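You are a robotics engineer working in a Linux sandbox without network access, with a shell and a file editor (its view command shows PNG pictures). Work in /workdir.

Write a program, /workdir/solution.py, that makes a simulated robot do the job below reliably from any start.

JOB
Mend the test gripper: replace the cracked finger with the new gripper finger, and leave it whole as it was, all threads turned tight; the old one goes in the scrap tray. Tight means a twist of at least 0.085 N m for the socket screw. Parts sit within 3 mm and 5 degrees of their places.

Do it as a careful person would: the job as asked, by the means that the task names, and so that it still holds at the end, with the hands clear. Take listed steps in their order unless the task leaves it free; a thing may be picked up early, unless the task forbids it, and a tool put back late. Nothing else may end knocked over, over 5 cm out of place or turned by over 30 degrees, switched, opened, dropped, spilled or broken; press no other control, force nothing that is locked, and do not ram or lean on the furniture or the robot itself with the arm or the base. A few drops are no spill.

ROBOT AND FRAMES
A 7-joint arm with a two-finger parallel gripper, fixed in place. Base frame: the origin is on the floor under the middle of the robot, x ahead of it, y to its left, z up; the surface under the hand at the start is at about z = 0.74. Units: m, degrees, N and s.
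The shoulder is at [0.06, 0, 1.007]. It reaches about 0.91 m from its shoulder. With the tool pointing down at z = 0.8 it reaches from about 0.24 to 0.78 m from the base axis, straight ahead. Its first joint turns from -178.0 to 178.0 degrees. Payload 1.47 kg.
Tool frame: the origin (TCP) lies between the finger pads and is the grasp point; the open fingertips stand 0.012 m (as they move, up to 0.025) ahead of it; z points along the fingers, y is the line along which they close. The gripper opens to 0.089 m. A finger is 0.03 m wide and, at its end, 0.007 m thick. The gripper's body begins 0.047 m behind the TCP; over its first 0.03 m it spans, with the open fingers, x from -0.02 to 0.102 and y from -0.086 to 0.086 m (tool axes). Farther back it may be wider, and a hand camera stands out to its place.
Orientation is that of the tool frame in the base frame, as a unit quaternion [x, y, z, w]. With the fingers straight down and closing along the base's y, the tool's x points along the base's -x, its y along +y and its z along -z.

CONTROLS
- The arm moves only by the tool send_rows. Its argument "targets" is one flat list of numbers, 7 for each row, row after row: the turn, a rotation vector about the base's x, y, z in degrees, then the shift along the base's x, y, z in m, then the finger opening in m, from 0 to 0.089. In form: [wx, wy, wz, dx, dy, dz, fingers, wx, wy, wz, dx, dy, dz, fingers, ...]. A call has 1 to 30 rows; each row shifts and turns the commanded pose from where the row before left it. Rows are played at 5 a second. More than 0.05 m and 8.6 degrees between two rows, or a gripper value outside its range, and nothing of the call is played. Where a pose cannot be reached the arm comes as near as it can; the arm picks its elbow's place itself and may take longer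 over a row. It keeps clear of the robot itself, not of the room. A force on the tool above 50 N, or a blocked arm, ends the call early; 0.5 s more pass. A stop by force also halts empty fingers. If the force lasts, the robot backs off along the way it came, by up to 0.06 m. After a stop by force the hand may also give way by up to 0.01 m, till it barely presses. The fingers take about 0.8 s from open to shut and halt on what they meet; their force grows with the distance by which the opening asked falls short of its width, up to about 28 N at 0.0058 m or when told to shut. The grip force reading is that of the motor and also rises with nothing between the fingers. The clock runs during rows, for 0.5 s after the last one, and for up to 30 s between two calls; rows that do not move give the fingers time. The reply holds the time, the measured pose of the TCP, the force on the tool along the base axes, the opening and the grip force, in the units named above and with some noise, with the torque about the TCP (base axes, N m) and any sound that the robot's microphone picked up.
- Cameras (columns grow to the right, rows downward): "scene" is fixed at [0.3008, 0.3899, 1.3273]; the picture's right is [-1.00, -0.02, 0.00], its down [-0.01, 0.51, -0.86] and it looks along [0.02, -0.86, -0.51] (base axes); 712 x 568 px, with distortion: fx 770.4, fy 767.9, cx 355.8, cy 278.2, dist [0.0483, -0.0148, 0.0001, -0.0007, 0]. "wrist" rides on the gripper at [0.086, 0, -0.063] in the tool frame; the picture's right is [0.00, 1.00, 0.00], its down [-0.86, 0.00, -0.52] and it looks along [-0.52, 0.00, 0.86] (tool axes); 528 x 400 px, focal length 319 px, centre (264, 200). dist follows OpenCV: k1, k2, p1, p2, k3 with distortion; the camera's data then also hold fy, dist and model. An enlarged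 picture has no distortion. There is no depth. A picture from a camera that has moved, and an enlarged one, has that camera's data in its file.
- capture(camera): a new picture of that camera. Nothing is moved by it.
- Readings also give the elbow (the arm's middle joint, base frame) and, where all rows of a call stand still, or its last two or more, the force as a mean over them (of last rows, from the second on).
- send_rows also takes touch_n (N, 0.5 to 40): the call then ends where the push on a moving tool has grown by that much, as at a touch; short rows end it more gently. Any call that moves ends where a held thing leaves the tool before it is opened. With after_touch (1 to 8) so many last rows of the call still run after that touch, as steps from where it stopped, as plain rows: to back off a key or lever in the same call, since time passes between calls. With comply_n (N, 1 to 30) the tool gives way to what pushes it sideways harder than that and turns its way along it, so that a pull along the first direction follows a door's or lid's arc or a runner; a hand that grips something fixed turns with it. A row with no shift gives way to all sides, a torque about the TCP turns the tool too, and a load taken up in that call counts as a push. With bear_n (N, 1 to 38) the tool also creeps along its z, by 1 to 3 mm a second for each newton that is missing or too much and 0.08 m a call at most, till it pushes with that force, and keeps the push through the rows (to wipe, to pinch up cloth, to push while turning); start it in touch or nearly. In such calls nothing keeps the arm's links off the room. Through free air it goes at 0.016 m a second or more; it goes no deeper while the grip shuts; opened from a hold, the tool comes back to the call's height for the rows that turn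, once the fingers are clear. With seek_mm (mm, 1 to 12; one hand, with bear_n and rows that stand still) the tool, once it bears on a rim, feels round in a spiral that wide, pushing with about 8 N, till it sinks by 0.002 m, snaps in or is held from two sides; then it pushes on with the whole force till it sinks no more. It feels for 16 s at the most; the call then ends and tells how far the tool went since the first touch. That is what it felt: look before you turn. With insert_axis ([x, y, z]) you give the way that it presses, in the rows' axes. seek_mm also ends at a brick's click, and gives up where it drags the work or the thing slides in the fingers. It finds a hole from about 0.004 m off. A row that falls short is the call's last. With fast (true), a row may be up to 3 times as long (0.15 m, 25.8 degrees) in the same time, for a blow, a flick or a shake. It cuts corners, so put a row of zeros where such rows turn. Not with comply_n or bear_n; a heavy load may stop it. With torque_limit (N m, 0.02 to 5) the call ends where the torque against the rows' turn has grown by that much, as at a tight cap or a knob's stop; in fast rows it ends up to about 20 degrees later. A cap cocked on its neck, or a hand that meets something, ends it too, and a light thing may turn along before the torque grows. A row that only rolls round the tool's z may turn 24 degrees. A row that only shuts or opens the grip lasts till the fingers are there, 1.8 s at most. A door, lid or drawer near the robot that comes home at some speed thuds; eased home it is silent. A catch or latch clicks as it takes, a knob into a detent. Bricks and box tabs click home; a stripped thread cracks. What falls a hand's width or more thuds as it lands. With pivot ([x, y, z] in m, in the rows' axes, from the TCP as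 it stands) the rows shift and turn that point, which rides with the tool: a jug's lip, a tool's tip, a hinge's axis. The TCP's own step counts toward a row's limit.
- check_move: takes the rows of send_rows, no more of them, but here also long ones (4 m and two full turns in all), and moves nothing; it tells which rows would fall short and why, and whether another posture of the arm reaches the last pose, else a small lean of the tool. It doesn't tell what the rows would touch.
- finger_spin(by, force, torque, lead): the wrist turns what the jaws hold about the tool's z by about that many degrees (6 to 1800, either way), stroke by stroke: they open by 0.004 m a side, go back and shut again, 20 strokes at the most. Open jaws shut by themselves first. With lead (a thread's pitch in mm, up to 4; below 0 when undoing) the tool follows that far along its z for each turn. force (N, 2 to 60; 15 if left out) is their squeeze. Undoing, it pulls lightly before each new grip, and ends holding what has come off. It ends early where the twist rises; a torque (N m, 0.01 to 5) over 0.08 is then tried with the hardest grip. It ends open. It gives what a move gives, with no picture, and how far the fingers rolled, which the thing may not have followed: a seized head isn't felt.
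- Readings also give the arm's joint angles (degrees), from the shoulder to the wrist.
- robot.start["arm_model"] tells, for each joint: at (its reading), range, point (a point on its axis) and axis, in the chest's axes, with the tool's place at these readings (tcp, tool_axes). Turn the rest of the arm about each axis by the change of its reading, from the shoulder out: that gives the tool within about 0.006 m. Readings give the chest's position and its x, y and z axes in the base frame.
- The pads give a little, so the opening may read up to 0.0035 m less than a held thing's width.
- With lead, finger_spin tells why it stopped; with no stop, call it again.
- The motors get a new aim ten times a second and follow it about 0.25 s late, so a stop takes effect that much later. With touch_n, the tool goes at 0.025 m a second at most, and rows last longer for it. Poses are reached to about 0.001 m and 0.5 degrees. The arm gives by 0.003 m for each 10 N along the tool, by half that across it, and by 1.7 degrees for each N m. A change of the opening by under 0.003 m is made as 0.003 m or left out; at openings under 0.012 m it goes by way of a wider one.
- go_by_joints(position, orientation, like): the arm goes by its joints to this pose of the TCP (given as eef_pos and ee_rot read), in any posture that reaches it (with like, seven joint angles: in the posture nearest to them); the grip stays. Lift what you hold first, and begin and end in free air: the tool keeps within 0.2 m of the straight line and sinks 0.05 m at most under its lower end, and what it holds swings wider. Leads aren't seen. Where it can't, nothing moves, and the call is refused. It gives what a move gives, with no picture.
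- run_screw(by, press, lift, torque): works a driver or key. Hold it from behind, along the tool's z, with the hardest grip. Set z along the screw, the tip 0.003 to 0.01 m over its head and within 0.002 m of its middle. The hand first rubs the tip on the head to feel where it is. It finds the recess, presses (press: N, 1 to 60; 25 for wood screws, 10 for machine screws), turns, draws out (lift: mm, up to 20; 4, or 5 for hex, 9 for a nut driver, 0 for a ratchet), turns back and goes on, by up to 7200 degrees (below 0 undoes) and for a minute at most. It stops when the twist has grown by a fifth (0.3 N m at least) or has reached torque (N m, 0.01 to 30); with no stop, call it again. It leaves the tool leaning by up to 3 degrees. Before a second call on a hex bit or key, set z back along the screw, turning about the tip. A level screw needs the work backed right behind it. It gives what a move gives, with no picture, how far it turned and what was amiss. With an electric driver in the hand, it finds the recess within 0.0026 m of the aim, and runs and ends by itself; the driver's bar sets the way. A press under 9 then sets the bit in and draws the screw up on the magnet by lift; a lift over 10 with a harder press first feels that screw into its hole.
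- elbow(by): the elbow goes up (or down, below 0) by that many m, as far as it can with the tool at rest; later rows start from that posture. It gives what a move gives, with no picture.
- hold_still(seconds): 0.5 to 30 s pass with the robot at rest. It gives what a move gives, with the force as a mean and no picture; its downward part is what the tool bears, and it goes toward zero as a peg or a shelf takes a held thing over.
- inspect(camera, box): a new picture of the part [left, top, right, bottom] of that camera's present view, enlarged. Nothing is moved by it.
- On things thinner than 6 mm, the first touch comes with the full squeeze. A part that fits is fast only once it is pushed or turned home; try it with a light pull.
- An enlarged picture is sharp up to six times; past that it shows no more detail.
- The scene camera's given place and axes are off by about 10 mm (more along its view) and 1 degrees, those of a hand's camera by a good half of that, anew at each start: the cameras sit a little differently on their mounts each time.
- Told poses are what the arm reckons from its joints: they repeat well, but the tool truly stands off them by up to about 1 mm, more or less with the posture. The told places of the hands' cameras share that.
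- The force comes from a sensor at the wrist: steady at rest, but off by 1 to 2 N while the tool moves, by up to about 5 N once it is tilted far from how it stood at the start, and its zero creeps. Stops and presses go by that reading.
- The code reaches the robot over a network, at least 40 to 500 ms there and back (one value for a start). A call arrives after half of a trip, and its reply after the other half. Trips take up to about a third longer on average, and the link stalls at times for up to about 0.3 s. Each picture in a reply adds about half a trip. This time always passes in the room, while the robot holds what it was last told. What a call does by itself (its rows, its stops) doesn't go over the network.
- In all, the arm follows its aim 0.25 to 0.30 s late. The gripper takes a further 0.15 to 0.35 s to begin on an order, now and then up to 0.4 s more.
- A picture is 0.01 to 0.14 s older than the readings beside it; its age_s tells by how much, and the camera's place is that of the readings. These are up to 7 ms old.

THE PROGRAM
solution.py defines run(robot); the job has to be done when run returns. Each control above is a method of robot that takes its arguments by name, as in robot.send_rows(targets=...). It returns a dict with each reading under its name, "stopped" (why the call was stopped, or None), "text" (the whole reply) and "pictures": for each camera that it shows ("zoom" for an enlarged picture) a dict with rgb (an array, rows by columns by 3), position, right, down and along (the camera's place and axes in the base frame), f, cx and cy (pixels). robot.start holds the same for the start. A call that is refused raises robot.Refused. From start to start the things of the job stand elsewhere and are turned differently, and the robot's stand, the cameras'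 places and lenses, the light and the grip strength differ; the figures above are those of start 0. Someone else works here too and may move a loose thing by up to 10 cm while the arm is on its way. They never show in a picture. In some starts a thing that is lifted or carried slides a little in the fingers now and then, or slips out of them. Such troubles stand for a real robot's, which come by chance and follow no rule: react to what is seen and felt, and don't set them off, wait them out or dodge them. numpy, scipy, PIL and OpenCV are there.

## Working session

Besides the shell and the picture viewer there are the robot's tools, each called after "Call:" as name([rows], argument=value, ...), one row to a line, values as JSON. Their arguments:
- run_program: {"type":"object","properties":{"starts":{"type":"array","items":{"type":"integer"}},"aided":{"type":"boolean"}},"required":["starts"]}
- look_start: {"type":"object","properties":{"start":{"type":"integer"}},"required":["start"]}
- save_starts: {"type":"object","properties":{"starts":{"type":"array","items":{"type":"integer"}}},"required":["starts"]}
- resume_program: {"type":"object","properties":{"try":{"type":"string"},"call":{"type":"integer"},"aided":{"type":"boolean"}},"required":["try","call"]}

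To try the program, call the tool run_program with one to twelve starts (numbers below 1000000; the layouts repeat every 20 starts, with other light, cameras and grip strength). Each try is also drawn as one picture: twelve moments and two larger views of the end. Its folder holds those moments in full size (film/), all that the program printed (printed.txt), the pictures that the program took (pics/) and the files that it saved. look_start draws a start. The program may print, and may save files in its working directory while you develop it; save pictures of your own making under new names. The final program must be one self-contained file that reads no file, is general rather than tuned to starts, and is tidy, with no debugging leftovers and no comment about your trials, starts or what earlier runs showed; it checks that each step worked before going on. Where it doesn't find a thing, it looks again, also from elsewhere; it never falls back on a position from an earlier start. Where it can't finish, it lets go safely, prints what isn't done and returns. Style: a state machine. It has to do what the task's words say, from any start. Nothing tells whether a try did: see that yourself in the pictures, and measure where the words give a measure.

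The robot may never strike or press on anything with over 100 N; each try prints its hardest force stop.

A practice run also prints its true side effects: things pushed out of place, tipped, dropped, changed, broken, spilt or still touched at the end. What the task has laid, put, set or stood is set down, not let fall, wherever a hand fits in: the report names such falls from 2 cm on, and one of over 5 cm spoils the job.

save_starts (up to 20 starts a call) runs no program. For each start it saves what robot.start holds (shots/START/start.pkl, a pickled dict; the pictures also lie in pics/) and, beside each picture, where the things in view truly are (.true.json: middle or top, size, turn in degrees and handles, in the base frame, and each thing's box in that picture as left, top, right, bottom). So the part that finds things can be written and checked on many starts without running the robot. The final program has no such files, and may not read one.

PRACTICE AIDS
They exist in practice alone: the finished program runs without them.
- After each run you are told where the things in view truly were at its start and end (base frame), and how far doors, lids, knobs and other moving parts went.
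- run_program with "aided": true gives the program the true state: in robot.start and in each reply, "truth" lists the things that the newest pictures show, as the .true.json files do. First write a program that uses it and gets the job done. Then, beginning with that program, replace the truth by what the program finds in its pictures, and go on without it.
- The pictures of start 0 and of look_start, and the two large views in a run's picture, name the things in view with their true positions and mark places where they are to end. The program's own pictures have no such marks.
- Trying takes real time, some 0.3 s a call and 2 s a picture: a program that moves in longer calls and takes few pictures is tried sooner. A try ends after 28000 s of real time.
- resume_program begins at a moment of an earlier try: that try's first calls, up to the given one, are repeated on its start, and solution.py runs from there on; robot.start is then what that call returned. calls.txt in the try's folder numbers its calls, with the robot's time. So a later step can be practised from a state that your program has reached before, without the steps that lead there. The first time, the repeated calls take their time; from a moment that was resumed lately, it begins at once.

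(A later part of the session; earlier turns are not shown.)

```bash
cd /workdir; cat src/d_fit.py src/e_shapes.py src/f_find.py src/g_arm.py
```

```text
# ---------------------------------------------------------------- fitting shapes to pictures

def box(x, y, z):
    return np.array([[a, b, c] for a in x for b in y for c in z], float)


def prism(radius, z, sides=24, at=(0.0, 0.0), start=0.0):
    angles = np.radians(start + np.arange(sides) * 360.0 / sides)
    return np.array([[at[0] + radius * np.cos(a), at[1] + radius * np.sin(a), c] for c in z for a in angles])


def rounded_box(half, radius, z):
    angles = np.radians([0, 45, 90])
    corner = np.array([[np.cos(a) * np.cos(b), np.sin(a) * np.cos(b), np.sin(b)] for a in angles for b in angles])
    corner = np.array(half) - radius + radius * corner
    return np.concatenate([corner * signs for signs in box((-1, 1), (-1, 1), (-1, 1))]) + [0, 0, z]


def cue(rgb, look):
    """A measure that is high on things of that look; steel mirrors what is near, so any change counts for it."""
    r, g, b = np.moveaxis(np.log(rgb + 12), -1, 0)
    if look == "steel":
        return np.stack([2 * (r - g), b - g, (r + g + b) / 6], -1)
    return {"red": r - g, "blue": b - r, "dark": -(r + g + b) / 3}[look]


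class Part:
    """A convex piece of a thing. Its outline is looked for if it has a look; unless flat, it hides what is behind."""

    def __init__(self, look, corners):
        self.look, self.corners = look, np.array(corners, float)
        self.walls = None
        if np.linalg.matrix_rank(self.corners - self.corners[0], 1e-6) == 3:
            self.walls = np.unique(ConvexHull(self.corners).equations.round(6), axis=0)

    def hides(self, points, eye):
        start = points @ self.walls[:, :3].T + self.walls[:, 3] + 0.0002
        rate = (eye - points) @ self.walls[:, :3].T
        crossing = -start / np.where(np.abs(rate) < 1e-9, 1e-9, rate)
        return np.where(rate <= -1e-9, crossing, 0).max(1) < np.where(rate > -1e-9, crossing, 1).min(1)


def outline(view, pose, parts, spacing=4.0):
    """Points along a shape's outline in a view: for each part its look, its points and their outward normals."""
    eye, found = pose.local(view.pose.p), []
    for part in parts:
        if part.look is None:
            continue
        pixels = view.project(pose(part.corners)).astype(np.float32)
        order = cv2.convexHull(pixels, returnPoints=False).ravel()
        corners, sides = part.corners[order], np.roll(pixels[order], -1, 0) - pixels[order]
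        lengths = np.linalg.norm(sides, axis=1) + 1e-6
        ends = np.cumsum(lengths)
        along = np.arange(spacing / 2, ends[-1], max(spacing, ends[-1] / 250))
        i = np.searchsorted(ends, along)
        share = (1 - (ends[i] - along) / lengths[i])[:, None]
        points = corners[i] * (1 - share) + np.roll(corners, -1, 0)[i] * share
        normals = np.column_stack([sides[i, 1], -sides[i, 0]]) / lengths[i, None]
        keep = view.shows(pose(points))
        for other in parts:
            if other is not part and other.walls is not None and len(points):
                keep &= ~other.hides(points, eye)
        if keep.any():
            found.append((part.look, points[keep], normals[keep]))
    return found


def find_edges(view, look, pixels, normals, reach):
    """Looks for an edge along each normal; gives how far out it lies (pixels) and how strong it is."""
    offsets = np.arange(-round(2 * reach) - 6, round(2 * reach) + 7) / 2
    tangents = normals[:, ::-1] * [1, -1]
    profile = sum(sample(view.rgb, (pixels + t * tangents)[:, None] + offsets[:, None] * normals[:, None])
                  for t in (-2, -1, 0, 1, 2)) / 5
    measure = cue(profile, look)
    drop = (measure[:, :-6] + measure[:, 1:-5] - measure[:, 5:-1] - measure[:, 6:]) / 2
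    drop = np.linalg.norm(drop, axis=-1) if drop.ndim == 3 else drop
    offsets = offsets[3:-3]
    summit = (drop >= np.roll(drop, 1, 1)) & (drop >= np.roll(drop, -1, 1)) & (np.abs(offsets) <= reach)
    best = (drop * summit * np.exp(-0.5 * (offsets / reach) ** 2)).argmax(1)
    rows = np.arange(len(best))
    steep = np.linalg.norm(profile[:, 5:-1] - profile[:, 1:-5], axis=-1) * (np.abs(offsets - offsets[best, None]) < 2)
    steep = np.clip(steep - 0.6 * steep.max(1, keepdims=True), 0, None) + 1e-9
    return steep @ offsets / steep.sum(1), (drop * summit)[rows, best]


def fit_shape(views, parts, place, count, reach, prior=None):
    """Moves a shape onto the edges that the views show.

    place(x) gives its pose for `count` numbers that start at 0, and prior(x) may add misfits in m. The edges are
    looked for within `reach` (m) at first. Gives the pose and the share of the outline that lies on edges.
    """
    x = np.zeros(count)
    spans = [reach, reach]
    while spans[-1] > 0.0008:
        spans.append(spans[-1] * 0.6)
    for span in spans:
        pose, seen = place(x), []
        for view in views:
            for look, points, normals in outline(view, pose, parts):
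                pixel = np.median(view.pose.local(pose(points))[:, 2]) / view.f
                at = view.project(pose(points))
                out, strength = find_edges(view, look, at, normals, max(2.0, span / pixel))
                weight = np.clip(strength / 0.08 - 0.3, 0, 1)
                seen.append((view, points, normals, (at * normals).sum(1) + out, weight, pixel))
        if not seen:
            return pose, 0.0

        def misfit(x):
            pose = place(x)
            return np.concatenate([((view.project(pose(points)) * normals).sum(1) - edge) * pixel
                                   for view, points, normals, edge, _, pixel in seen])

        def slopes(function):
            return np.column_stack([(function(x + d) - function(x)) / 1e-5 for d in np.eye(count) * 1e-5])

        weight = np.concatenate([s[4] for s in seen])
        off, slope = misfit(x), slopes(misfit)
        extra, extra_slope = (prior(x), slopes(prior)) if prior else (np.zeros(0), np.zeros((0, count)))
        change = np.zeros(count)
        for _ in range(6):
            w = weight / (1 + ((off + slope @ change) / (span / 4)) ** 2)
            normal = slope.T @ (slope * w[:, None]) + extra_slope.T @ extra_slope + 1e-5 * np.eye(count)
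            change = -np.linalg.solve(normal, slope.T @ (w * off) + extra_slope.T @ extra)
        x = x + change
    limit = np.concatenate([np.full(len(s[1]), max(0.0004, 1.2 * s[5])) for s in seen])
    return place(x), np.sum((np.abs(misfit(x)) < limit) & (weight > 0.3)) / max(len(limit), 60)


def fit_best(views, parts, places, count, reach, prior=None):
    """fit_shape from several starts; gives the fit with most of its outline on edges."""
    return max((fit_shape(views, parts, place, count, reach, prior) for place in places), key=lambda fit: fit[1])


def run_end(evidence):
    """Index at which a run of positive evidence ends."""
    return int(np.cumsum(np.clip(evidence, -0.2, 0.2)).argmax())

# ---------------------------------------------------------------- the things' shapes

def key_shape():
    """The T-handled key: origin at its tip, z up the shaft, x along the handle."""
    shaft = np.r_[prism(0.0028, (0.0006, KEY_LENGTH), 6, start=30), prism(0.0023, [0], 6, start=30)]
    neck = np.r_[prism(0.007, [KEY_LENGTH - 0.008], 12), prism(0.0045, [KEY_LENGTH - 0.021], 12)]
    handle = rounded_box((HANDLE_LENGTH / 2, HANDLE_WIDTH / 2, 0.009), 0.004, KEY_LENGTH)
    return [Part("red", handle), Part("dark", shaft), Part(None, neck)]


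def screw_shape(x=0.0, z=0.0):
    """A screw, head and shank: its tip stands at (x, 0, z)."""
    top = z + SCREW_LENGTH
    shank = np.r_[prism(0.003, (z + 0.0006, top - HEAD), at=(x, 0)), prism(0.0024, [z], at=(x, 0))]
    head = np.r_[prism(HEAD_WIDTH / 2, (top - HEAD + 0.0005, top - 0.0006), at=(x, 0)),
                 prism(HEAD_WIDTH / 2 - 0.0005, (top - HEAD, top), at=(x, 0))]
    return [Part("dark", head), Part("steel", shank)]


def finger_shape(pad_look, screws=(), hang=0.0):
    """A gripper finger: origin on its foot between the holes, x towards the tang's end, the pad on the +y side."""
    plan = [(-0.027, -0.0098), (-0.040, -0.0098), (-0.0993, 0.0045), (-0.0993, 0.0098), (-0.027, 0.0098)]
    parts = [Part(None, box((-0.027, 0.025), (-0.01, 0.01), (0, TANG))),
             Part(None, [(x, y, z) for x, y in plan for z in (0, 0.02)]),
             Part("steel", box((-0.027, 0.0248), (-0.0098, 0.0098), [TANG])),
             Part("steel", box([0.025], (-0.0098, 0.0098), (0.0003, TANG))),
             Part("steel", [(x, y, 0.02) for x, y in plan]),
             Part(pad_look, box((-0.098, -0.060), (0.0098, 0.0148), (0.001, 0.019)))]
    for x in HOLES:
        parts += screw_shape(x, -hang) if x in screws else [Part("steel", prism(0.0034, [TANG], at=(x, 0)))]
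    return parts


def block_shape():
    """The key's block: origin on the bench under its middle, x towards the key's hole."""
    holes = [Part("dark", prism(0.0035, [BLOCK_TOP], at=(x, 0))) for x in (KEY_HOLE, -0.010, -0.036)]
    return holes + [Part(look, box((-0.052, 0.052), (-0.024, 0.024), z))
                    for look, z in (("red", (0, BLOCK_TOP)), ("steel", [BLOCK_TOP]))]


def tray_shape():
    corners = [prism(radius, [z], 12, at=(x, y)) for radius, z in ((0.005, 0), (0.007, 0.027))
               for x in (-0.067, 0.067) for y in (-0.042, 0.042)]
    return [Part("red", np.concatenate(corners))]


def gripper_shape():
    """The test gripper without the finger: origin on the bench between the screws, x towards its black body."""
    solids = [box((-0.106, 0.134), (-0.046, 0.114), (0, 0.005)),
              box((0.030, 0.075), (-0.021, 0.089), (0, 0.052)),
              box((0.075, 0.125), (-0.002, 0.070), (0, 0.067)),
              box((-0.100, 0.030), (0.056, 0.080), (0.028, 0.048)),
              box((-0.025, 0.030), (-0.013, 0.013), (0, 0.028)),
              box((-0.003, 0.030), (-0.022, 0.092), (0, 0.014)),
              box((-0.091, -0.079), (-0.014, 0.082), (0, 0.028))]
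    solids += [prism(0.005, (0, 0.014), 8, at) for at in product((-0.096, 0.124), (-0.036, 0.104))]
    return [Part("steel", box((-0.106, 0.134), (-0.046, 0.114), [0.006]))] + [Part(None, corners) for corners in solids]


def backdrop_shape(front):
    """The room that is left to the leaflet, which leans back from `front` on, and to the wall beside the bench."""
    leaflet = [box((front + 0.03 * i, 0.45), (-0.3, 0.3), (0, 0.06 + 0.065 * i)) for i in range(4)]
    return [Part(None, corners) for corners in leaflet + [box((-0.4, 0.4), (-0.45, -0.345), (0, 0.25))]]


def hand_shape(gap):
    """The robot's hand in the tool frame, as boxes: three for each finger, then the body and the camera."""
    tip, boxes = np.interp(gap, [0.035, 0.05, 0.07, OPEN], [FINGERTIP, 0.0235, 0.019, 0.012]), []
    for side in (-1, 1):
        boxes += [box((-0.0155, 0.0155), side * (gap / 2 + np.array([0, 0.007])), (tip - 0.045, tip)),
                  box((-0.013, 0.013), side * (gap / 2 + np.array([0.005, 0.016])), (tip - 0.06, tip - 0.012)),
                  box((-0.016, 0.016), side * np.array([gap / 2, max(0.06, gap / 2 + 0.042)]), (-0.07, tip - 0.05))]
    return boxes + [box((-0.026, 0.026), (-0.052, 0.052), (-0.14, -0.047)),
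                    box((0.03, 0.104), (-0.02, 0.02), (-0.1, -0.047)),
                    box((-0.06, 0.04), (-0.045, 0.045), (-0.14, -0.085))]


def ringed(colour, half, gap, z):
    """Marks for a rectangle of one colour with none of it round about."""
    (x, y), near, far = half, gap, gap + 0.01
    sides = [((-x - far, -x - near), (-y, y)), ((x + near, x + far), (-y, y)),
             ((-x, x), (-y - far, -y - near)), ((-x, x), (y + near, y + far))]
    return [(colour, 3, (-x, x), (-y, y), z)] + [(colour, -0.5, xs, ys, z) for xs, ys in sides]


GRIPPER_MARKS = [("bench", -2, (-0.104, 0.132), (-0.044, 0.112), 0.006),
                 ("bench", 0.7, (-0.135, -0.112), (-0.044, 0.112), 0.0),
                 ("bench", 0.7, (-0.104, 0.132), (0.120, 0.145), 0.0),
                 ("bench", 0.7, (-0.104, 0.132), (-0.075, -0.052), 0.0),
                 ("dark", 1.5, (0.032, 0.073), (-0.019, 0.087), 0.052),
                 ("dark", 1, (-0.060, 0.030), (0.061, 0.077), 0.048),
                 ("dark", -0.5, (0.089, 0.103), (0.0, 0.068), 0.066),
                 ("blue", 0.5, (-0.097, -0.062), (0.054, 0.060), 0.048),
                 ("red", 1, (-0.090, 0.048), (0.160, 0.248), 0.015)]
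FINGER_MARKS = [("blue", 2, (-0.097, -0.061), (0.010, 0.015), 0.018),
                ("bench", -1, (-0.026, 0.024), (-0.008, 0.008), 0.010),
                ("bench", -1, (-0.065, -0.028), (-0.004, 0.008), 0.020),
                ("bench", 0.5, (-0.100, 0.025), (-0.026, -0.014), 0.010),
                ("bench", 0.5, (-0.055, 0.025), (0.014, 0.026), 0.010),
                ("bench", 0.3, (0.029, 0.040), (-0.010, 0.010), 0.010)]
BLOCK_MARKS = ringed("cream", (0.050, 0.022), 0.008, BLOCK_TOP)
STOWED_KEY_MARKS = [("red", 1.5, (KEY_HOLE - 0.006, KEY_HOLE + 0.006), (-0.024, 0.024), KEY_REST + KEY_LENGTH)]
TRAY_MARKS = ringed("red", (0.072, 0.047), 0.008, 0.028)

# How a fallen thing is searched for: the colour and half size of the patch that it makes, the points of it that may be
# in the middle of that patch, the headings, tilts and rolls that it may have there, and how wide a view it needs.
Fall = namedtuple("Fall", "colour half middles yaws tilts rolls span")
KEY_FALL = Fall("red", (0.026, 0.007), [(0, 0, KEY_LENGTH)], [0], (0, -25, 25), range(0, 360, 12), 0.24)
SCREW_FALL = Fall("changed", (0.005, 0.005), [(0, 0, 0.012), (0, 0, 0.017)], range(0, 360, 30), [0], (0, 50, 85, 180), 0.06)
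FINGER_FALL = Fall("changed", (0.055, 0.008), [(x, 0, 0.009) for x in (-0.035, -0.027, -0.043)], (0, 180),
                   (0, -14, 14), (0, 90, 180, 270), 0.2)

# ---------------------------------------------------------------- searching pictures for things

def difference(view, earlier):
    """How much each pixel differs from all near it in an earlier view, leaving out changes of the light."""
    rows, columns = np.indices(view.rgb.shape[:2])
    now = np.log(blur(view.rgb, 0.8) + 12)
    then = np.log(blur(earlier.sample(view.on_level(np.dstack([columns, rows]), BENCH + 0.01)), 0.8) + 12)
    now -= cv2.medianBlur(np.uint8(np.clip((now - then) * 100 + 128, 0, 255)), 51).astype(np.float32) / 100 - 1.28
    near = np.ones((3, 3), np.uint8)
    return np.maximum(now - cv2.dilate(then, near), cv2.erode(then, near) - now).max(-1)


def colour_maps(view):
    """For each kind of colour, a picture from -1 (not that colour) to 1; 0 where the hand is in the way."""
    r, g, b = np.moveaxis(np.log(blur(view.rgb, 0.8) + 12), -1, 0)
    greenness = g - (r + b) / 2
    bench = (greenness > 0.08) & (greenness < 0.2) & (g >= np.median(g) - 0.3)
    if bench.sum() < 500:
        bench = greenness >= np.percentile(greenness, 95)
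    warm, cool, light = (m - np.median(m[bench]) for m in (r - g, b - g, g))
    maps = {"bench": np.minimum((0.065 - np.abs(warm)) / 0.025, (0.2 - np.abs(cool)) / 0.05),
            "red": (warm - 0.5) / 0.1,
            "blue": (b - r - 0.35) / 0.15,
            "dark": (-light - 0.3) / 0.15,
            "cream": np.minimum.reduce([(warm - 0.08) / 0.03, (0.35 - warm) / 0.05, (light + 0.3) / 0.15])}
    if view.earlier:
        maps["changed"] = (difference(view, view.earlier) - 0.1) / 0.06
    seen = np.ones(g.shape, np.uint8)
    for part in view.screens:
        corners = part.corners[view.pose.local(part.corners)[:, 2] > 0.01]
        if len(corners) > 2:
            cv2.fillConvexPoly(seen, cv2.convexHull(np.int32(view.project(corners))), 0)
    seen = cv2.erode(seen, np.ones((9, 9), np.uint8))
    return {name: np.float32(np.clip(m, -1, 1) * seen) for name, m in maps.items()}


def find_pattern(views, marks, around, half, step, yaws, allowed=None):
    """Searches level places within `half` of a point for a pattern; gives its frame on the bench and a score up to 1.

    Each mark is (colour, weight, x range, y range, height over the bench). allowed(points) may rule places out.
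    """
    size = int(max(np.hypot(x, y) for _, _, xs, ys, _ in marks for x in xs for y in ys) / step) + 2
    grid = level_grid(Pose([around[0], around[1], BENCH], np.eye(3)), [half + size * step] * 2, step)
    maps, layers = [colour_maps(view) for view in views], {}
    for colour, z in {(mark[0], mark[4]) for mark in marks}:
        layer = sum(view.sample(grid + z * UP, blur(m[colour], 0.3 * step * view.f / (view.pose.p[2] - BENCH)))
                    for view, m in zip(views, maps))
        layers[colour, z] = np.clip(layer, -1, 1)
    places = grid[size:-size, size:-size]
    barred = ~allowed(places) if allowed else np.zeros(places.shape[:2], bool)
    best = (-1.0, Pose.flat(places[0, 0], 0))
    for yaw in yaws:
        kernels = {key: np.zeros((2 * size + 1,) * 2, np.float32) for key in layers}
        for colour, weight, xs, ys, z in marks:
            corners = (box(xs, ys, [0])[[0, 1, 3, 2]] @ turn(UP, yaw).T)[:, :2] / step + size
            area = cv2.fillConvexPoly(np.zeros_like(kernels[colour, z]), np.int32(corners * 16), 1.0, shift=4)
            kernels[colour, z] += weight * area / area.sum()
        score = sum(cv2.matchTemplate(layers[key], kernels[key], cv2.TM_CCORR) for key in layers)
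        score = np.where(barred, -1, blur(score, 1.0) / sum(abs(mark[1]) for mark in marks))
        if score.max() > best[0]:
            best = (float(score.max()), Pose.flat(places.reshape(-1, 3)[score.argmax()], yaw))
    return best[1], best[0]


def search(views, marks, around, half, step, period=360, allowed=None):
    """find_pattern over all headings, and then more finely near the best."""
    rough, _ = find_pattern(views, marks, around, half, step, np.arange(0, period, 10), allowed)
    return find_pattern(views, marks, rough.p, 2 * step, step / 3, rough.yaw + np.arange(-8, 9, 2))

# ---------------------------------------------------------------- the arm and its camera

class Arm:
    """Moves the tool. Raises when a move ends in a way that was not asked for."""

    def __init__(self, robot):
        self.robot, start, model = robot, robot.start, robot.start["arm_model"]
        chest = Pose(start["chest position"], np.transpose(start["chest axes"]))
        self.joints = list(zip(chest(np.array(model["point"])), np.array(model["axis"]) @ chest.R.T, model["at"]))
        self.limits = np.transpose(model["range"])
        self.home = chest * Pose(model["tcp"], Rotation.from_matrix(np.transpose(model["tool_axes"])).as_matrix())
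        self.opening = min(OPEN, start["finger_gap"])
        self.held_width = None
        self.gearing = 1.0      # the tool's turn for each degree of the wrist; the elbow makes up the rest
        self.note(start)

    def note(self, reply, aim=None):
        """Takes in a reply. Rows start from the commanded pose, so that is kept track of beside the measured one."""
        self.pose = Pose(reply["eef_pos"], Rotation.from_quat(reply["ee_rot"]).as_matrix())
        self.force, self.torque = np.array(reply["ft_force"]), np.array(reply["wrist_torque"])
        self.gap, self.wrist = reply["finger_gap"], reply["joint angles"][6]
        if aim is None or np.linalg.norm(aim.p - self.pose.p) > 0.0015:
            self.aim = self.pose
        else:
            halfway = Rotation.from_rotvec(turn_between(aim.R, self.pose.R) / 2, degrees=True).as_matrix()
            self.aim = Pose((aim.p + self.pose.p) / 2, halfway @ aim.R)

    def play(self, steps, **options):
        """Plays steps of (turn, shift); tells whether a stop that was asked for ended them."""
        if len(steps) > 30:
            return self.play(steps[:30], **options) or self.play(steps[30:], **options)
        targets = [float(value) for spin, shift in steps for value in (*spin, *shift, self.opening)]
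        reply, aim = self.robot.send_rows(targets=targets, **options), self.aim
        for spin, shift in steps:
            aim = Pose(aim.p + shift, Rotation.from_rotvec(spin, degrees=True).as_matrix() @ aim.R)
        stop = reply["stopped"] or ""
        self.note(reply, None if stop or "bear_n" in options else aim)
        if self.held_width and ("left the tool" in stop or self.gap < self.held_width - 0.0035):
            raise Dropped("it slipped out of the fingers")
        if "out of reach" in reply["text"]:
            raise Trouble("a pose was out of reach")
        if stop and "asked" not in stop:
            raise Trouble(stop)
        return bool(stop)

    def bearing(self, point):
        return heading(np.asarray(point) - self.joints[0][0])

    def path(self, start, goal, step):
        """Poses along a straight line, one for each row; the wrist turns the way that keeps it in its range."""
        swing = wrap(goal.yaw - start.yaw)
        if abs(swing) > 8:
            before, after = self.bearing(start.p), self.bearing(goal.p)
            wound = self.wrist if start is self.aim else 0
            swing = wrap(after - before) - wrap(after - goal.yaw) + wound + wrap(before - start.yaw - wound)
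        lean = turn(UP, -start.yaw) @ start.R
        tilt = turn_between(lean, turn(UP, -goal.yaw) @ goal.R)
        rows = max(np.linalg.norm(goal.p - start.p) / step, np.hypot(swing, np.linalg.norm(tilt)) / 7.5, 1)
        return [Pose(start.p + share * (goal.p - start.p), turn(UP, start.yaw + share * swing)
                     @ Rotation.from_rotvec(share * tilt, degrees=True).as_matrix() @ lean)
                for share in np.linspace(0, 1, int(np.ceil(rows)) + 1)]

    def move(self, *goals, step=0.03, touch=None):
        """Goes straight from pose to pose; with touch (N), tells whether it met something on the way."""
        poses = [self.aim]
        for goal in goals:
            poses += self.path(poses[-1], goal, step)[1:]
        steps = [(turn_between(a.R, b.R), b.p - a.p) for a, b in zip(poses, poses[1:])]
        return self.play(steps, **({"touch_n": touch} if touch else {}))

    def shift(self, by, step=0.02, touch=None):
        return self.move(self.aim.shifted(by), step=step, touch=touch)

    def probe(self, aside, down):
        """Steps aside, goes down to a touch, and backs off it."""
        rows, still = int(down / 0.003) + 1, np.zeros(3)
        steps = [(still, aside)] + [(still, -down / rows * UP)] * rows + [(still, BACK_OFF * UP)]
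        return self.play(steps, touch_n=3, after_touch=1)

    def settle(self, goal, point=(0, 0, 0)):
        """Goes to a pose nearby, bringing a point of the tool frame as exactly as the joints' steps allow."""
        self.move(goal, step=0.02)
        for _ in range(4):
            miss = (goal(point) - self.pose(point)) * [1, 1, 0]
            if np.linalg.norm(miss) < 0.0005:
                break
            self.shift(0.7 * miss)

    def twist(self, degrees, per_row, **options):
        """Turns about the vertical, anticlockwise from above; rows over 8 degrees need an upright tool."""
        rows, wrist = int(np.ceil(abs(degrees) / per_row)) or 1, self.wrist
        axis = UP if per_row <= 8 else -self.aim.R[:, 2]
        stopped = self.play([(axis * degrees / rows, np.zeros(3))] * rows, **options)
        if abs(self.wrist - wrist) > 140 and not stopped:
            self.gearing = float(np.clip(abs(degrees / (self.wrist - wrist)), 1, 1.08))
        return stopped

    def wrist_room(self, sense):
        """How far the tool can still turn, anticlockwise (+1) or clockwise (-1)."""
        return (WRIST_LIMIT + sense * self.wrist) * self.gearing

    def grip(self, width):
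        """Shuts the hand; tells whether it then holds something of that width."""
        self.opening = SHUT
        self.play([(np.zeros(3), np.zeros(3))])
        self.held_width = width if -0.003 < self.gap - width < 0.002 else None
        return self.held_width is not None

    def open(self, opening):
        self.opening, self.held_width = opening, None
        if abs(self.gap - opening) > 0.003:
            self.play([(np.zeros(3), np.zeros(3))])

    def unwind(self, goal):
        """Goes to a pose high over the bench, ending with the elbow up and the forearm untwisted."""
        self.play([(np.zeros(3), (goal.p - self.aim.p) / 20)] * 20)
        bearing = self.bearing(goal.p)
        like = [bearing, 0.0, 0.0, 105.0, 0.0, 75.0, wrap(bearing - goal.yaw)]
        self.note(self.robot.go_by_joints(position=goal.p.tolist(), like=like,
                                          orientation=Rotation.from_matrix(goal.R).as_quat().tolist()))

    def posture(self, goal):
        """Joint angles that reach a pose with the elbow up, or None."""
        bearing = self.bearing(goal.p)
        angles = np.array([bearing, 10, 0, 115, 0, 55, wrap(bearing - goal.yaw)])
        ease = np.array([1, 1, 0.1, 1, 1, 1, 1])
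        for _ in range(25):
            link, axes = Pose(np.zeros(3), np.eye(3)), []
            for (point, axis, zero), angle in zip(self.joints, angles):
                axes.append((link(point), link.R @ axis))
                swing = turn(axis, angle - zero)
                link = link * Pose(point - swing @ point, swing)
            tool = link * self.home
            miss = np.r_[goal.p - tool.p, 0.3 * np.radians(turn_between(tool.R, goal.R))]
            if np.linalg.norm(miss) < 0.0005:
                return angles
            slopes = np.column_stack([np.r_[np.cross(axis, tool.p - point), 0.3 * axis] for point, axis in axes]) * ease
            change = np.degrees(slopes.T @ np.linalg.solve(slopes @ slopes.T + 1e-4 * np.eye(6), miss)) * ease
            angles = np.clip(angles + change * min(1, 25 / np.abs(change).max()), *self.limits)
        return None

    def reaches(self, *goals):
        """Whether the poses can be taken with some reach to spare and the wrist well away from lying straight."""
        for goal in goals:
            angles = self.posture(goal.shifted(turn(UP, self.bearing(goal.p)) @ [0.006, 0, 0]))
            if angles is None or angles[5] < 10 or abs(angles[4]) > 75 or abs(angles[6]) > WRIST_LIMIT - 1:
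                return False
        return True


class Eye:
    """The hand's camera."""

    def __init__(self, robot, arm):
        self.robot, self.arm = robot, arm
        self.whole = View(robot.start["pictures"]["wrist"])
        self.mount = arm.pose.inverse() * self.whole.told
        self.error = np.zeros(6)

    @property
    def pose(self):
        return (self.arm.pose * self.mount).nudged(self.error)

    def look(self, at=None, width=None):
        """A new view: the whole picture, or an enlarged one that spans `width` at a point."""
        if at is None:
            picture = self.robot.capture(camera="wrist")["pictures"]["wrist"]
        else:
            self.whole.pose = self.pose
            full = np.array(self.whole.rgb.shape[1::-1])
            size = full * np.clip(width / self.whole.pose.local(at)[2] * self.whole.f / full[0], 1 / 6, 0.95)
            corner = np.clip(self.whole.project(at) - size / 2, 0, full - size)
            frame = [int(value) for value in (*corner, *(corner + size))]
            picture = self.robot.inspect(camera="wrist", box=frame)["pictures"]["zoom"]
        view = View(picture, self.error)
        view.screens = [Part(None, self.arm.pose(corners)) for corners in hand_shape(self.arm.gap)[:6]]
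        return view
```

```bash
cd /workdir; cat src/h_place.py src/h_zgrips.py
```

```text
# ---------------------------------------------------------------- the things on the bench

# Spots round a hole at which a tip feels for it, the nearest first.
HOPS = [np.zeros(3)] + [radius * turn(UP, angle)[0] for radius, start in ((0.0016, 0), (0.0028, 30), (0.0034, 0))
                        for angle in start + np.array([0, 180, 60, 240, 120, 300])]


def first(candidates, test):
    return next((candidate for candidate in candidates if test(candidate)), None)


def sure(choice):
    if choice is None:
        raise Trouble("the hand cannot get there")
    return choice


class Thing:
    """A thing with its looks, its pose as last known, and a word for where it is."""

    def __init__(self, name, place, shape, marks=None, fall=None):
        self.name, self.place, self.shape, self.marks, self.fall = name, place, shape, marks, fall
        self.pose = None
        self.lost_at = None     # where it left the hand
        self.ruled_out = []     # where it has been looked for in vain since

    @property
    def corners(self):
        return np.concatenate([part.corners for part in self.shape])

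    def solids(self, pose):
        return [Part(None, pose(part.corners)) for part in self.shape if part.walls is not None]

    def lying(self, point, yaw, roll):
        """Its pose when it lies rolled about its x axis, with its middle over a point and its foot level with that."""
        R = turn(UP, yaw) @ turn([1, 0, 0], roll)
        middle = R @ (self.corners.min(0) + self.corners.max(0)) / 2
        return Pose(point - [*middle[:2], (self.corners @ R[2]).min()], R)


def cloud(boxes):
    """Points that fill the bounds of each set of corners."""
    grids = [np.meshgrid(*(np.linspace(low, high, int((high - low) / 0.009) + 2) for low, high in zip(c.min(0), c.max(0))))
             for c in boxes]
    return np.concatenate([np.stack(grid, -1).reshape(-1, 3) for grid in grids])


def along_sight(eye, pose, z):
    """A pose moved along the line on which it is seen, to where it has a given z."""
    return Pose(eye + (pose.p - eye) * (z - eye[2]) / (pose.p - eye)[2], pose.R)


class Skyline:
    """How high things reach over each spot of the bench, with a little room round them."""

    def __init__(self, things):
        heights = np.full((1000, 1000), BENCH, np.float32)
        solids = [thing.pose(part.corners) for thing in things for part in thing.shape]
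        for corners in sorted(solids, key=lambda corners: corners[:, 2].max()):
            cv2.fillConvexPoly(heights, cv2.convexHull(self.cells(corners)), float(corners[:, 2].max()))
        self.heights = cv2.dilate(heights, np.ones((5, 5), np.uint8))

    @staticmethod
    def cells(points):
        return np.int32(np.clip(points[:, :2] / 0.002 + 500.5, 0, 999))

    def headroom(self, points):
        columns, rows = self.cells(points).T
        return float(np.min(points[:, 2] - self.heights[rows, columns]))


class Workplace:
    """What is known of the bench, with the moves and looks that all steps share."""

    def __init__(self, robot):
        self.robot = robot
        self.arm = Arm(robot)
        self.eye = Eye(robot, self.arm)
        self.gripper = Thing("the test gripper", "bench", gripper_shape(), GRIPPER_MARKS)
        self.backdrop = Thing("the backdrop", "bench", backdrop_shape(0.16))
        self.tray = Thing("the scrap tray", "bench", tray_shape(), TRAY_MARKS)
        self.block = Thing("the key's block", "bench", block_shape(), BLOCK_MARKS)
        self.key = Thing("the hex key", "block", key_shape(), fall=KEY_FALL)
        self.old = Thing("the cracked finger", "channel", finger_shape(None), fall=FINGER_FALL)
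        self.new = Thing("the new finger", "bench", finger_shape("blue"), FINGER_MARKS, FINGER_FALL)
        self.screws = {x: Thing(f"the {side} screw", "seated", screw_shape(), fall=SCREW_FALL)
                       for x, side in zip(HOLES, ("front", "rear"))}
        self.things = [self.gripper, self.backdrop, self.tray, self.block, self.key, self.old, self.new,
                       *self.screws.values()]
        self.held = None        # the thing in the hand
        self.hold = None        # its pose in the tool frame
        self.gauged = False     # whether a touch has just shown where the held key's tip is
        self.earlier = [None, None]

    @property
    def frame(self):
        return self.gripper.pose

    def others(self, but=None):
        return [t for t in self.things if t.pose is not None and t.place not in ("hand", "unknown") and t is not but]

    def screws_that_are(self, *places):
        return [x for x, screw in self.screws.items() if screw.place in places]

    # ---- moving

    def fitting(self, opening, but=None):
        """A test of whether the arm reaches some poses with the hand clear of all things but one."""
        skyline, hand = Skyline(self.others(but)), cloud(hand_shape(opening))
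        return lambda *poses: all(skyline.headroom(pose(hand)) > -0.002 for pose in poses) and self.arm.reaches(*poses)

    def route(self, goal):
        """Poses that lead to a goal: straight, or by way of an upright tool if the wrist cannot follow that."""
        start = self.arm.aim
        poses = self.arm.path(start, goal, 0.02)
        if max(start.R[2, 2], goal.R[2, 2]) > -0.85 and not self.arm.reaches(*poses[1:-1:2]):
            ways = [start, *(Pose((start.p + goal.p) / 2, tool_down(pose.yaw)) for pose in (start, goal)), goal]
            poses = [pose for a, b in zip(ways, ways[1:]) for pose in self.arm.path(a, b, 0.02)]
        return poses

    def travel(self, goal):
        """Goes to a pose in free air, lifting the hand and what it holds over whatever is in between."""
        skyline, points = Skyline(self.others()), cloud(hand_shape(self.arm.gap))
        if self.held:
            points = np.r_[points, self.hold(cloud([part.corners for part in self.held.shape]))]
        poses = self.route(goal)
        lifts = np.array([max(0.0, HOVER - 0.001 - skyline.headroom(pose(points))) for pose in poses])
        heights = np.array([pose.p[2] for pose in poses]) + lifts
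        heights = np.maximum.reduce([heights, np.r_[heights[1:], 0] * (np.r_[lifts[1:], 0] > 0),
                                     np.r_[0, heights[:-1]] * (np.r_[0, lifts[:-1]] > 0)])
        heights = np.minimum(np.maximum.accumulate(heights), np.maximum.accumulate(heights[::-1])[::-1])
        self.arm.move(*(Pose([*pose.p[:2], z], pose.R) for pose, z in zip(poses, heights)), goal)

    def tool_for(self, pose):
        """Where the tool has to be for the held thing to take a pose."""
        return pose * self.hold.inverse()

    def held_pose(self):
        return self.arm.pose * self.hold

    def grasp(self, thing, width):
        """Shuts the hand on a thing; the pads bring it to their middle and square it up."""
        if not self.arm.grip(width):
            thing.place = "unknown"
            self.arm.open(width + PLAY)
            raise Trouble(f"the fingers did not get hold of {thing.name}")
        hold = self.arm.pose.inverse() * thing.pose
        across = max(np.r_[hold.R.T, -hold.R.T], key=lambda axis: axis[1])
        self.hold = Pose(hold.p * [1, 0, 1], Rotation.from_rotvec(np.cross(across, [0, 1, 0])).as_matrix() @ hold.R)
        self.held, self.gauged, thing.place = thing, False, "hand"
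        thing.lost_at, thing.ruled_out = thing.pose.p, []

    def take(self, thing, grip, width):
        """Comes down on a thing by feel and grasps it."""
        self.arm.open(width + PLAY)
        self.travel(grip.shifted(0.04 * UP))
        self.arm.settle(grip.shifted(0.02 * UP))
        if self.arm.move(grip, step=0.004, touch=4):
            if self.arm.pose.p[2] > grip.p[2] + 0.003:
                thing.place = "unknown"
                raise Trouble(f"the fingers met something on their way to {thing.name}")
            self.arm.shift(0.001 * UP)
        self.grasp(thing, width)

    def lift(self, height, place):
        """Lifts the held thing by feel. If it is stuck it is left, and its place is named so."""
        thing = self.held
        if self.arm.shift(height * UP, step=0.005, touch=9):
            self.release(thing.pose, place)
            raise Trouble(f"{thing.name} is stuck")

    def let_go(self, pose, opening, place="unknown"):
        """Opens the hand on the held thing, which should then have some pose."""
        self.held.pose, self.held.place, self.held.lost_at = pose, place, pose.p
        self.held = None
        self.arm.open(opening)

    def release(self, pose, place="unknown"):
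        self.let_go(pose, self.arm.gap + PLAY, place)
        self.arm.shift(-0.05 * self.arm.pose.R[:, 2])

    def lay(self, pose, rest=None):
        """Lowers the held thing by feel towards a pose, and lets go."""
        self.travel(self.tool_for(pose.shifted(0.02 * UP)))
        self.arm.shift(-0.035 * UP, step=0.003, touch=3)
        self.release(rest or pose)

    def settle(self, pose):
        self.arm.settle(self.tool_for(pose), self.hold.p)

    def probe(self, pose, under):
        """Lowers the held thing towards a pose and up to `under` below it; gives the height at which it touched."""
        way = pose.p - self.held_pose().p
        self.arm.probe(way * [1, 1, 0], under - way[2])
        return self.held_pose().p[2] - BACK_OFF - pose.p[2]

    def sink(self, mouth, depth, hops):
        """Lowers the held thing's tip into a hole, feeling round if it lands beside it; tells whether it went in."""
        self.settle(mouth.shifted(HOVER * UP))
        along, landed = turn(UP, self.arm.pose.yaw), 0.0
        for hop in HOPS[:hops]:
            level = self.probe(mouth.shifted(along @ hop), depth + 0.002)
            if level < max(-0.0025, landed - 0.006):
                return True
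            landed = level
        return False

    def free_spot(self, thing, hold, rolls, good):
        """The nearest free place where a thing can be laid from a hold, such that the pose it comes to rest in is good.

        rolls has pairs of the thing's roll when let go and at rest. Gives those two poses, or None.
        """
        fits, skyline = self.fitting(FINGER_WIDTH + PLAY, but=thing), Skyline(self.others(but=thing))
        body = cloud([np.r_[thing.corners - 0.01, thing.corners + 0.01]])
        spots = [(self.frame(x, y, 0), self.frame.yaw + yaw) for yaw in range(-180, 180, 30)
                 for x in np.arange(-0.17, 0.11, 0.03) for y in np.arange(-0.25, 0.2, 0.03)]
        spots.sort(key=lambda spot: np.linalg.norm(spot[0] - thing.pose.p) + 0.0003 * abs(wrap(spot[1] - thing.pose.yaw)))
        for roll, rest_roll in rolls:
            if (thing.lying(0.004 * UP, 0, roll) * hold.inverse())(np.concatenate(hand_shape(0.02)))[:, 2].min() < 0:
                continue
            for point, yaw in spots:
                rest = thing.lying(point, yaw, rest_roll)
                ground = rest(body) * [1, 1, 0] + (BENCH + 0.001) * UP
                if self.frame.local(ground)[:, 0].min() > BENCH_EDGE and skyline.headroom(ground) > 0:
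                    pose = thing.lying(point, yaw, roll)
                    if fits(*(pose.shifted(z * UP) * hold.inverse() for z in (0.004, 0.04))) and good(rest):
                        return pose, rest
        return None

    # ---- looking

    def look(self, at=None, width=None):
        """A view in which the held thing counts as part of the hand."""
        view = self.eye.look(at, width)
        if self.held:
            view.screens += self.held.solids(self.held_pose())
        return view

    def overview(self):
        """Two views of the whole work area."""
        if not self.held:
            self.arm.open(OPEN)
        views = []
        for side, earlier in zip((0.03, -0.14), self.earlier):
            self.travel(Pose(self.frame(-0.05, side, 0.31), tool_down(self.frame.yaw, 28)))
            views.append(self.look())
            views[-1].earlier = earlier
        return views

    def glance(self):
        """Looks over the bench, to find again what has been moved and to tell later what has changed."""
        self.earlier = [None, None]
        self.earlier = views = self.overview()
        for thing in (self.tray, self.block, self.new):
            if thing.place == "bench" and self.fit_flat(views, thing.shape, thing.pose, 0.003)[1] < 0.55:
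                self.find(thing, views)

    def find(self, thing, views):
        """Searches views for a thing that stands on the bench beside the test gripper."""
        def beside(points):
            return np.any(np.abs(self.frame.local(points)[..., :2] - [0.014, 0.034]) > [0.12, 0.08], axis=-1)

        with_key = thing is self.block and self.key.place == "block"
        rough, score = search(views, thing.marks + STOWED_KEY_MARKS * with_key, self.frame.p, 0.32, 0.0025, 360, beside)
        if score < 0.5:
            raise Trouble(f"{thing.name} is not to be seen")
        ways = [rough, Pose.flat(rough.p, rough.yaw + 180)] if thing is self.block and not with_key else [rough]
        thing.pose, _ = max((self.fit_flat(views, thing.shape, way, 0.005) for way in ways), key=lambda fit: fit[1])
        if with_key:
            self.key.pose = self.key_at_rest()
            self.backdrop.shape = backdrop_shape(max(0.16, self.frame.local(thing.pose.p)[0] + 0.06))

    def key_at_rest(self):
        yaw = self.frame.yaw + wrap(self.block.pose.yaw + 90 - self.frame.yaw, 180)
        return Pose.flat(self.block.pose(KEY_HOLE, 0, KEY_REST), yaw)

    @staticmethod
    def fit_flat(views, shape, guess, reach):
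        return fit_shape(views, shape, lambda x: guess.nudged([0, 0, x[0], x[1], x[2], 0]), 3, reach)

    def confirm(self, thing, middle, width):
        """Measures a thing from close by. If it is not where it was, it is searched for and the step starts anew."""
        pose, share = self.fit_flat([self.look(thing.pose(middle), width)], thing.shape, thing.pose, 0.004)
        if share < 0.55:
            self.find(thing, self.overview())
            raise Trouble(f"{thing.name} was not where it had been")
        thing.pose = pose

    def view_from(self, side, point, width):
        """A close view of a point, from the left (+1) or the right (-1)."""
        stances = [holding(point, (0.01, 0, 0.13), self.arm.bearing(point) + side * yaw, pitch)
                   for yaw, pitch in ((60, 0), (40, 0), (70, 20), (40, 20), (20, 30), (10, 45))]
        self.travel(first(stances, self.fitting(OPEN)) or stances[-1])
        return self.look(point, width)

    def spot(self, thing):
        """Searches the bench for the patch that a fallen thing makes, first near where it was lost."""
        def allowed(points):
            apart = [np.linalg.norm(points[..., :2] - point[:2], axis=-1) > 0.012 for point in barred]
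            in_tray = np.all(np.abs(self.tray.pose.local(points)[..., :2]) < (0.085, 0.06), axis=-1)
            return np.all(apart + [~in_tray | (thing is self.old)], axis=0)

        views, fall = self.overview(), thing.fall
        barred = thing.ruled_out + [self.new.pose(x, 0, 0) for x in self.screws_that_are("new finger", "started", "tight")]
        for radius in (0.09, 0.3):
            finds = [(*search(views, ringed(fall.colour, fall.half, 0.007, z), thing.lost_at, radius, 0.0025, 180, allowed), z)
                     for z in np.arange(0.006, 0.13 if thing is self.key else 0.065, 0.008)]
            patch, score, z = max(finds, key=lambda find: find[1])
            if score > 0.55:
                return patch.shifted(z * UP)
        thing.ruled_out = []
        raise Trouble(f"{thing.name} is not to be seen")

    def locate(self, thing):
        """Measures a thing in whatever pose: where it should be, or else wherever it shows on the bench."""
        fall = thing.fall
        patch = self.spot(thing) if thing.ruled_out else Pose.flat(thing.pose(fall.middles[0]), thing.pose.yaw)
        self.arm.open(OPEN)
        views = [self.view_from(side, patch.p, fall.span) for side in sorted((1, -1), key=lambda side: side * self.arm.wrist)]
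        for view, other in product(views, self.others(but=self.tray)):
            view.screens += other.solids(other.pose)

        def fit(starts):
            parts = [Part(part.look or "steel", part.corners) for part in thing.shape]
            return fit_best(views, parts, [start.nudged for start in starts], 6, 0.004)

        pose, share = fit([thing.pose])
        if share < 0.7:
            turns = [patch.R @ turn(UP, yaw) @ turn([0, 1, 0], tilt) @ turn([1, 0, 0], roll)
                     for yaw, tilt, roll in product(fall.yaws, fall.tilts, fall.rolls)]
            starts = [Pose(patch.p - R @ middle, R) for R in turns for middle in fall.middles]
            pose, share = fit([pose] + [start for start in starts if start(thing.corners)[:, 2].min() > BENCH - 0.015])
        if share < 0.55:
            thing.ruled_out.append(patch.p)
            raise Trouble(f"{thing.name} is not where it seemed to be")
        thing.pose, thing.ruled_out = pose, []

    # ---- measuring the key, and what the hand holds

    def fit_held(self, views, starts, stiffness, reach):
        """Fits the held thing from some holds on. It can slide along the pads: x and z, weighed by their stiffness."""
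        prior = np.array([0.5, 0.02, 0.5, stiffness[0], 0.5, stiffness[1]])
        places = [lambda x, start=start: self.arm.pose.nudged(x) * start for start in starts]
        pose, share = fit_best(views, self.held.shape, places, 6, reach, lambda x: prior * x)
        if share < 0.4:
            raise Trouble(f"{self.held.name} cannot be made out in the hand")
        return self.arm.pose.inverse() * pose

    def slid(self, slides):
        """The hold after each of some slides (x, z, turn)."""
        return [Pose([x, 0, z], turn([0, 1, 0], angle)) * self.hold for x, z, angle in slides]

    def see_held_key(self):
        """Measures the held key against a plain background: first its handle, then the end of its dark shaft."""
        view, hold = self.eye.look(), self.hold
        down = -self.arm.pose.R[2]
        edge = hold(0, 0, KEY_LENGTH - 0.0078) + 0.0268 * hold.R[:, 0] * np.sign(hold.R[0, 0])
        slides = np.arange(-0.015, 0.035, 0.0001)
        slide = slides[run_end(cue(view.sample(self.arm.pose(edge + slides[None, :, None] * down)), "red")[0] - 0.5)]
        hold = hold.shifted(slide * down * (abs(slide) > 0.002))
        handle = Pose(hold(0, 0, KEY_LENGTH), np.eye(3))
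        holds = [handle * Pose(np.zeros(3), turn([0, 1, 0], a)) * handle.inverse() * hold for a in np.arange(-20, 20, 0.1)]
        tips = np.array([hold.p for hold in holds]) + np.array([[[0, y, 0]] for y in (0, -0.006, 0.006)])
        dark = cue(view.sample(self.arm.pose(tips)), "dark")
        shaft = np.clip(dark[0] - dark[1:].max(0), 0, 0.4)
        hold = holds[40 + np.correlate(shaft, np.repeat([1, -1], 40)).argmax()]
        self.hold = self.fit_held([view, self.eye.look(self.arm.pose(hold.p), 0.05)], [hold], (2, 2), 0.002)

    def see_standing_key(self, tip, sunk):
        """Measures how the key stands whose tip is sunk into something at a known point."""
        view = self.eye.look()
        handle, score = search([view], ringed("red", (0.026, 0.007), 0.006, tip[2] + KEY_LENGTH - BENCH), tip, 0.03, 0.002, 180)
        if score < 0.5:
            self.key.place = "unknown"
            raise Trouble("the key does not stand where it was left")
        lean = Rotation.from_rotvec(np.cross(UP, handle.p - tip) / KEY_LENGTH).as_matrix()
        guess = Pose(tip, lean @ turn(UP, self.key.pose.yaw + wrap(handle.yaw - self.key.pose.yaw, 180)))
        shape = self.key.shape + [Part(None, prism(0.006, (-0.002, sunk + 0.004), 8))]
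        self.key.pose, _ = fit_shape([view], shape, lambda x: guess.nudged([*x, 0, 0, 0]), 3, 0.004)
        return self.key.pose

    def gauge_key(self, yaw):
        """Finds the held key's tip by a look, and by a touch on the finger between the screws."""
        skyline, disc = Skyline(self.others()), prism(0.012, [0.001], 8)
        grounds = [self.frame(x, y, 0) for y in (-0.068, -0.09) for x in (0, 0.025, -0.025, 0.05, -0.05, 0.075)]
        ground = first(grounds, lambda point: skyline.headroom(point + disc) > 0)
        sight = self.tool_for(Pose.flat(np.zeros(3), yaw))(self.eye.mount.p)
        self.travel(self.tool_for(Pose.flat((grounds[0] if ground is None else ground) + sight * 0.068 / sight[2], yaw)))
        self.see_held_key()
        spot = Pose.flat(self.frame(0, 0, CHANNEL + TANG), yaw)
        self.travel(self.tool_for(spot.shifted((HEAD + FREE + HOVER) * UP)))
        self.arm.shift(-(HEAD + FREE + 2 * HOVER) * UP, step=0.003, touch=3)
        tip = self.held_pose()
        slide = tip.p[2] - spot.p[2]
        tip = tip.shifted(-slide * UP) if slide > 0.0025 else along_sight(self.eye.pose.p, tip, spot.p[2])
        self.hold = self.arm.pose.inverse() * tip

# ---------------------------------------------------------------- ways of holding things

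KEY_GRIP = Pose([0, 0, KEY_LENGTH], np.diag([1.0, -1.0, -1.0]))    # the usual hold: tool frame in the key's frame
SCREW_GRIPS = dict(zip(HOLES, (-0.003, 0.002)))     # where along the pads each screw is held, clear of its neighbours
ROD_ROLLS = [(side * roll, side * 90) for roll in (90, 115, 140, 65, 50) for side in (1, -1)]
FINGER_ROLLS = [(0, 0), (43, 0), (-43, 0), (90, 90), (-90, -90), (180, 180)]


def key_grip(key, flip=0, pitch=0):
    """The tool's pose for holding the key by its handle."""
    return key * KEY_GRIP * Pose(np.zeros(3), turn(UP, flip) @ turn([0, 1, 0], pitch))


def handle_grips(key, yaw):
    """All grips on the handle, the upright ones first, and of those the one that heads nearest to yaw."""
    flips = sorted((0, 180), key=lambda flip: abs(wrap(key.yaw + flip - yaw)))
    return [key_grip(key, flip, pitch) for pitch in (0, 10, 15, 20, 25, -10) for flip in flips]


def finger_grip(finger, x=-0.041, flip=0, pitch=0):
    """The tool's pose for holding a finger by its sides."""
    tips = finger(x, 0, 0.01) + (PAD * abs(np.sin(np.radians(pitch))) - 0.006) * UP
    return holding(tips, (0, 0, FINGERTIP), finger.yaw + flip, pitch)


def finger_grips(finger):
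    return [finger_grip(finger, x, flip, pitch) for pitch, x, flip in product((0, 15, 30), (-0.041, -0.01, 0.012), (0, 180))]


def screw_grip(finger, hole, x):
    """The tool's pose for holding the screw for hole x, while it stands free in some hole of a finger."""
    return holding(finger(hole, 0, TANG + 0.0012), (SCREW_GRIPS[x], 0, FINGERTIP), finger.yaw)


def rod_grips(rod, spots, inset, pitches):
    """Grips across a screw or the key's shaft, at some spots along it. Pitched pads take it at their lower corner."""
    return [holding(rod(0, 0, z), (x, 0, FINGERTIP - inset), rod.yaw + side, pitch) for pitch in pitches
            for x in ((0, inset - PAD, PAD - inset) if pitch == 0 else [np.sign(pitch) * (inset - PAD)])
            for z in spots for side in (90, -90)]


def levelled(rod):
    """A rod's pose, rolled about its own axis so that its x axis is level."""
    x = unit(np.cross(rod.R[:, 2], UP) + 0.01 * rod.R[:, 0])
    return Pose(rod.p, np.column_stack([x, np.cross(rod.R[:, 2], x), rod.R[:, 2]]))


def standing(pose, degrees):
    return pose.R[2, 2] > np.cos(np.radians(degrees))
```

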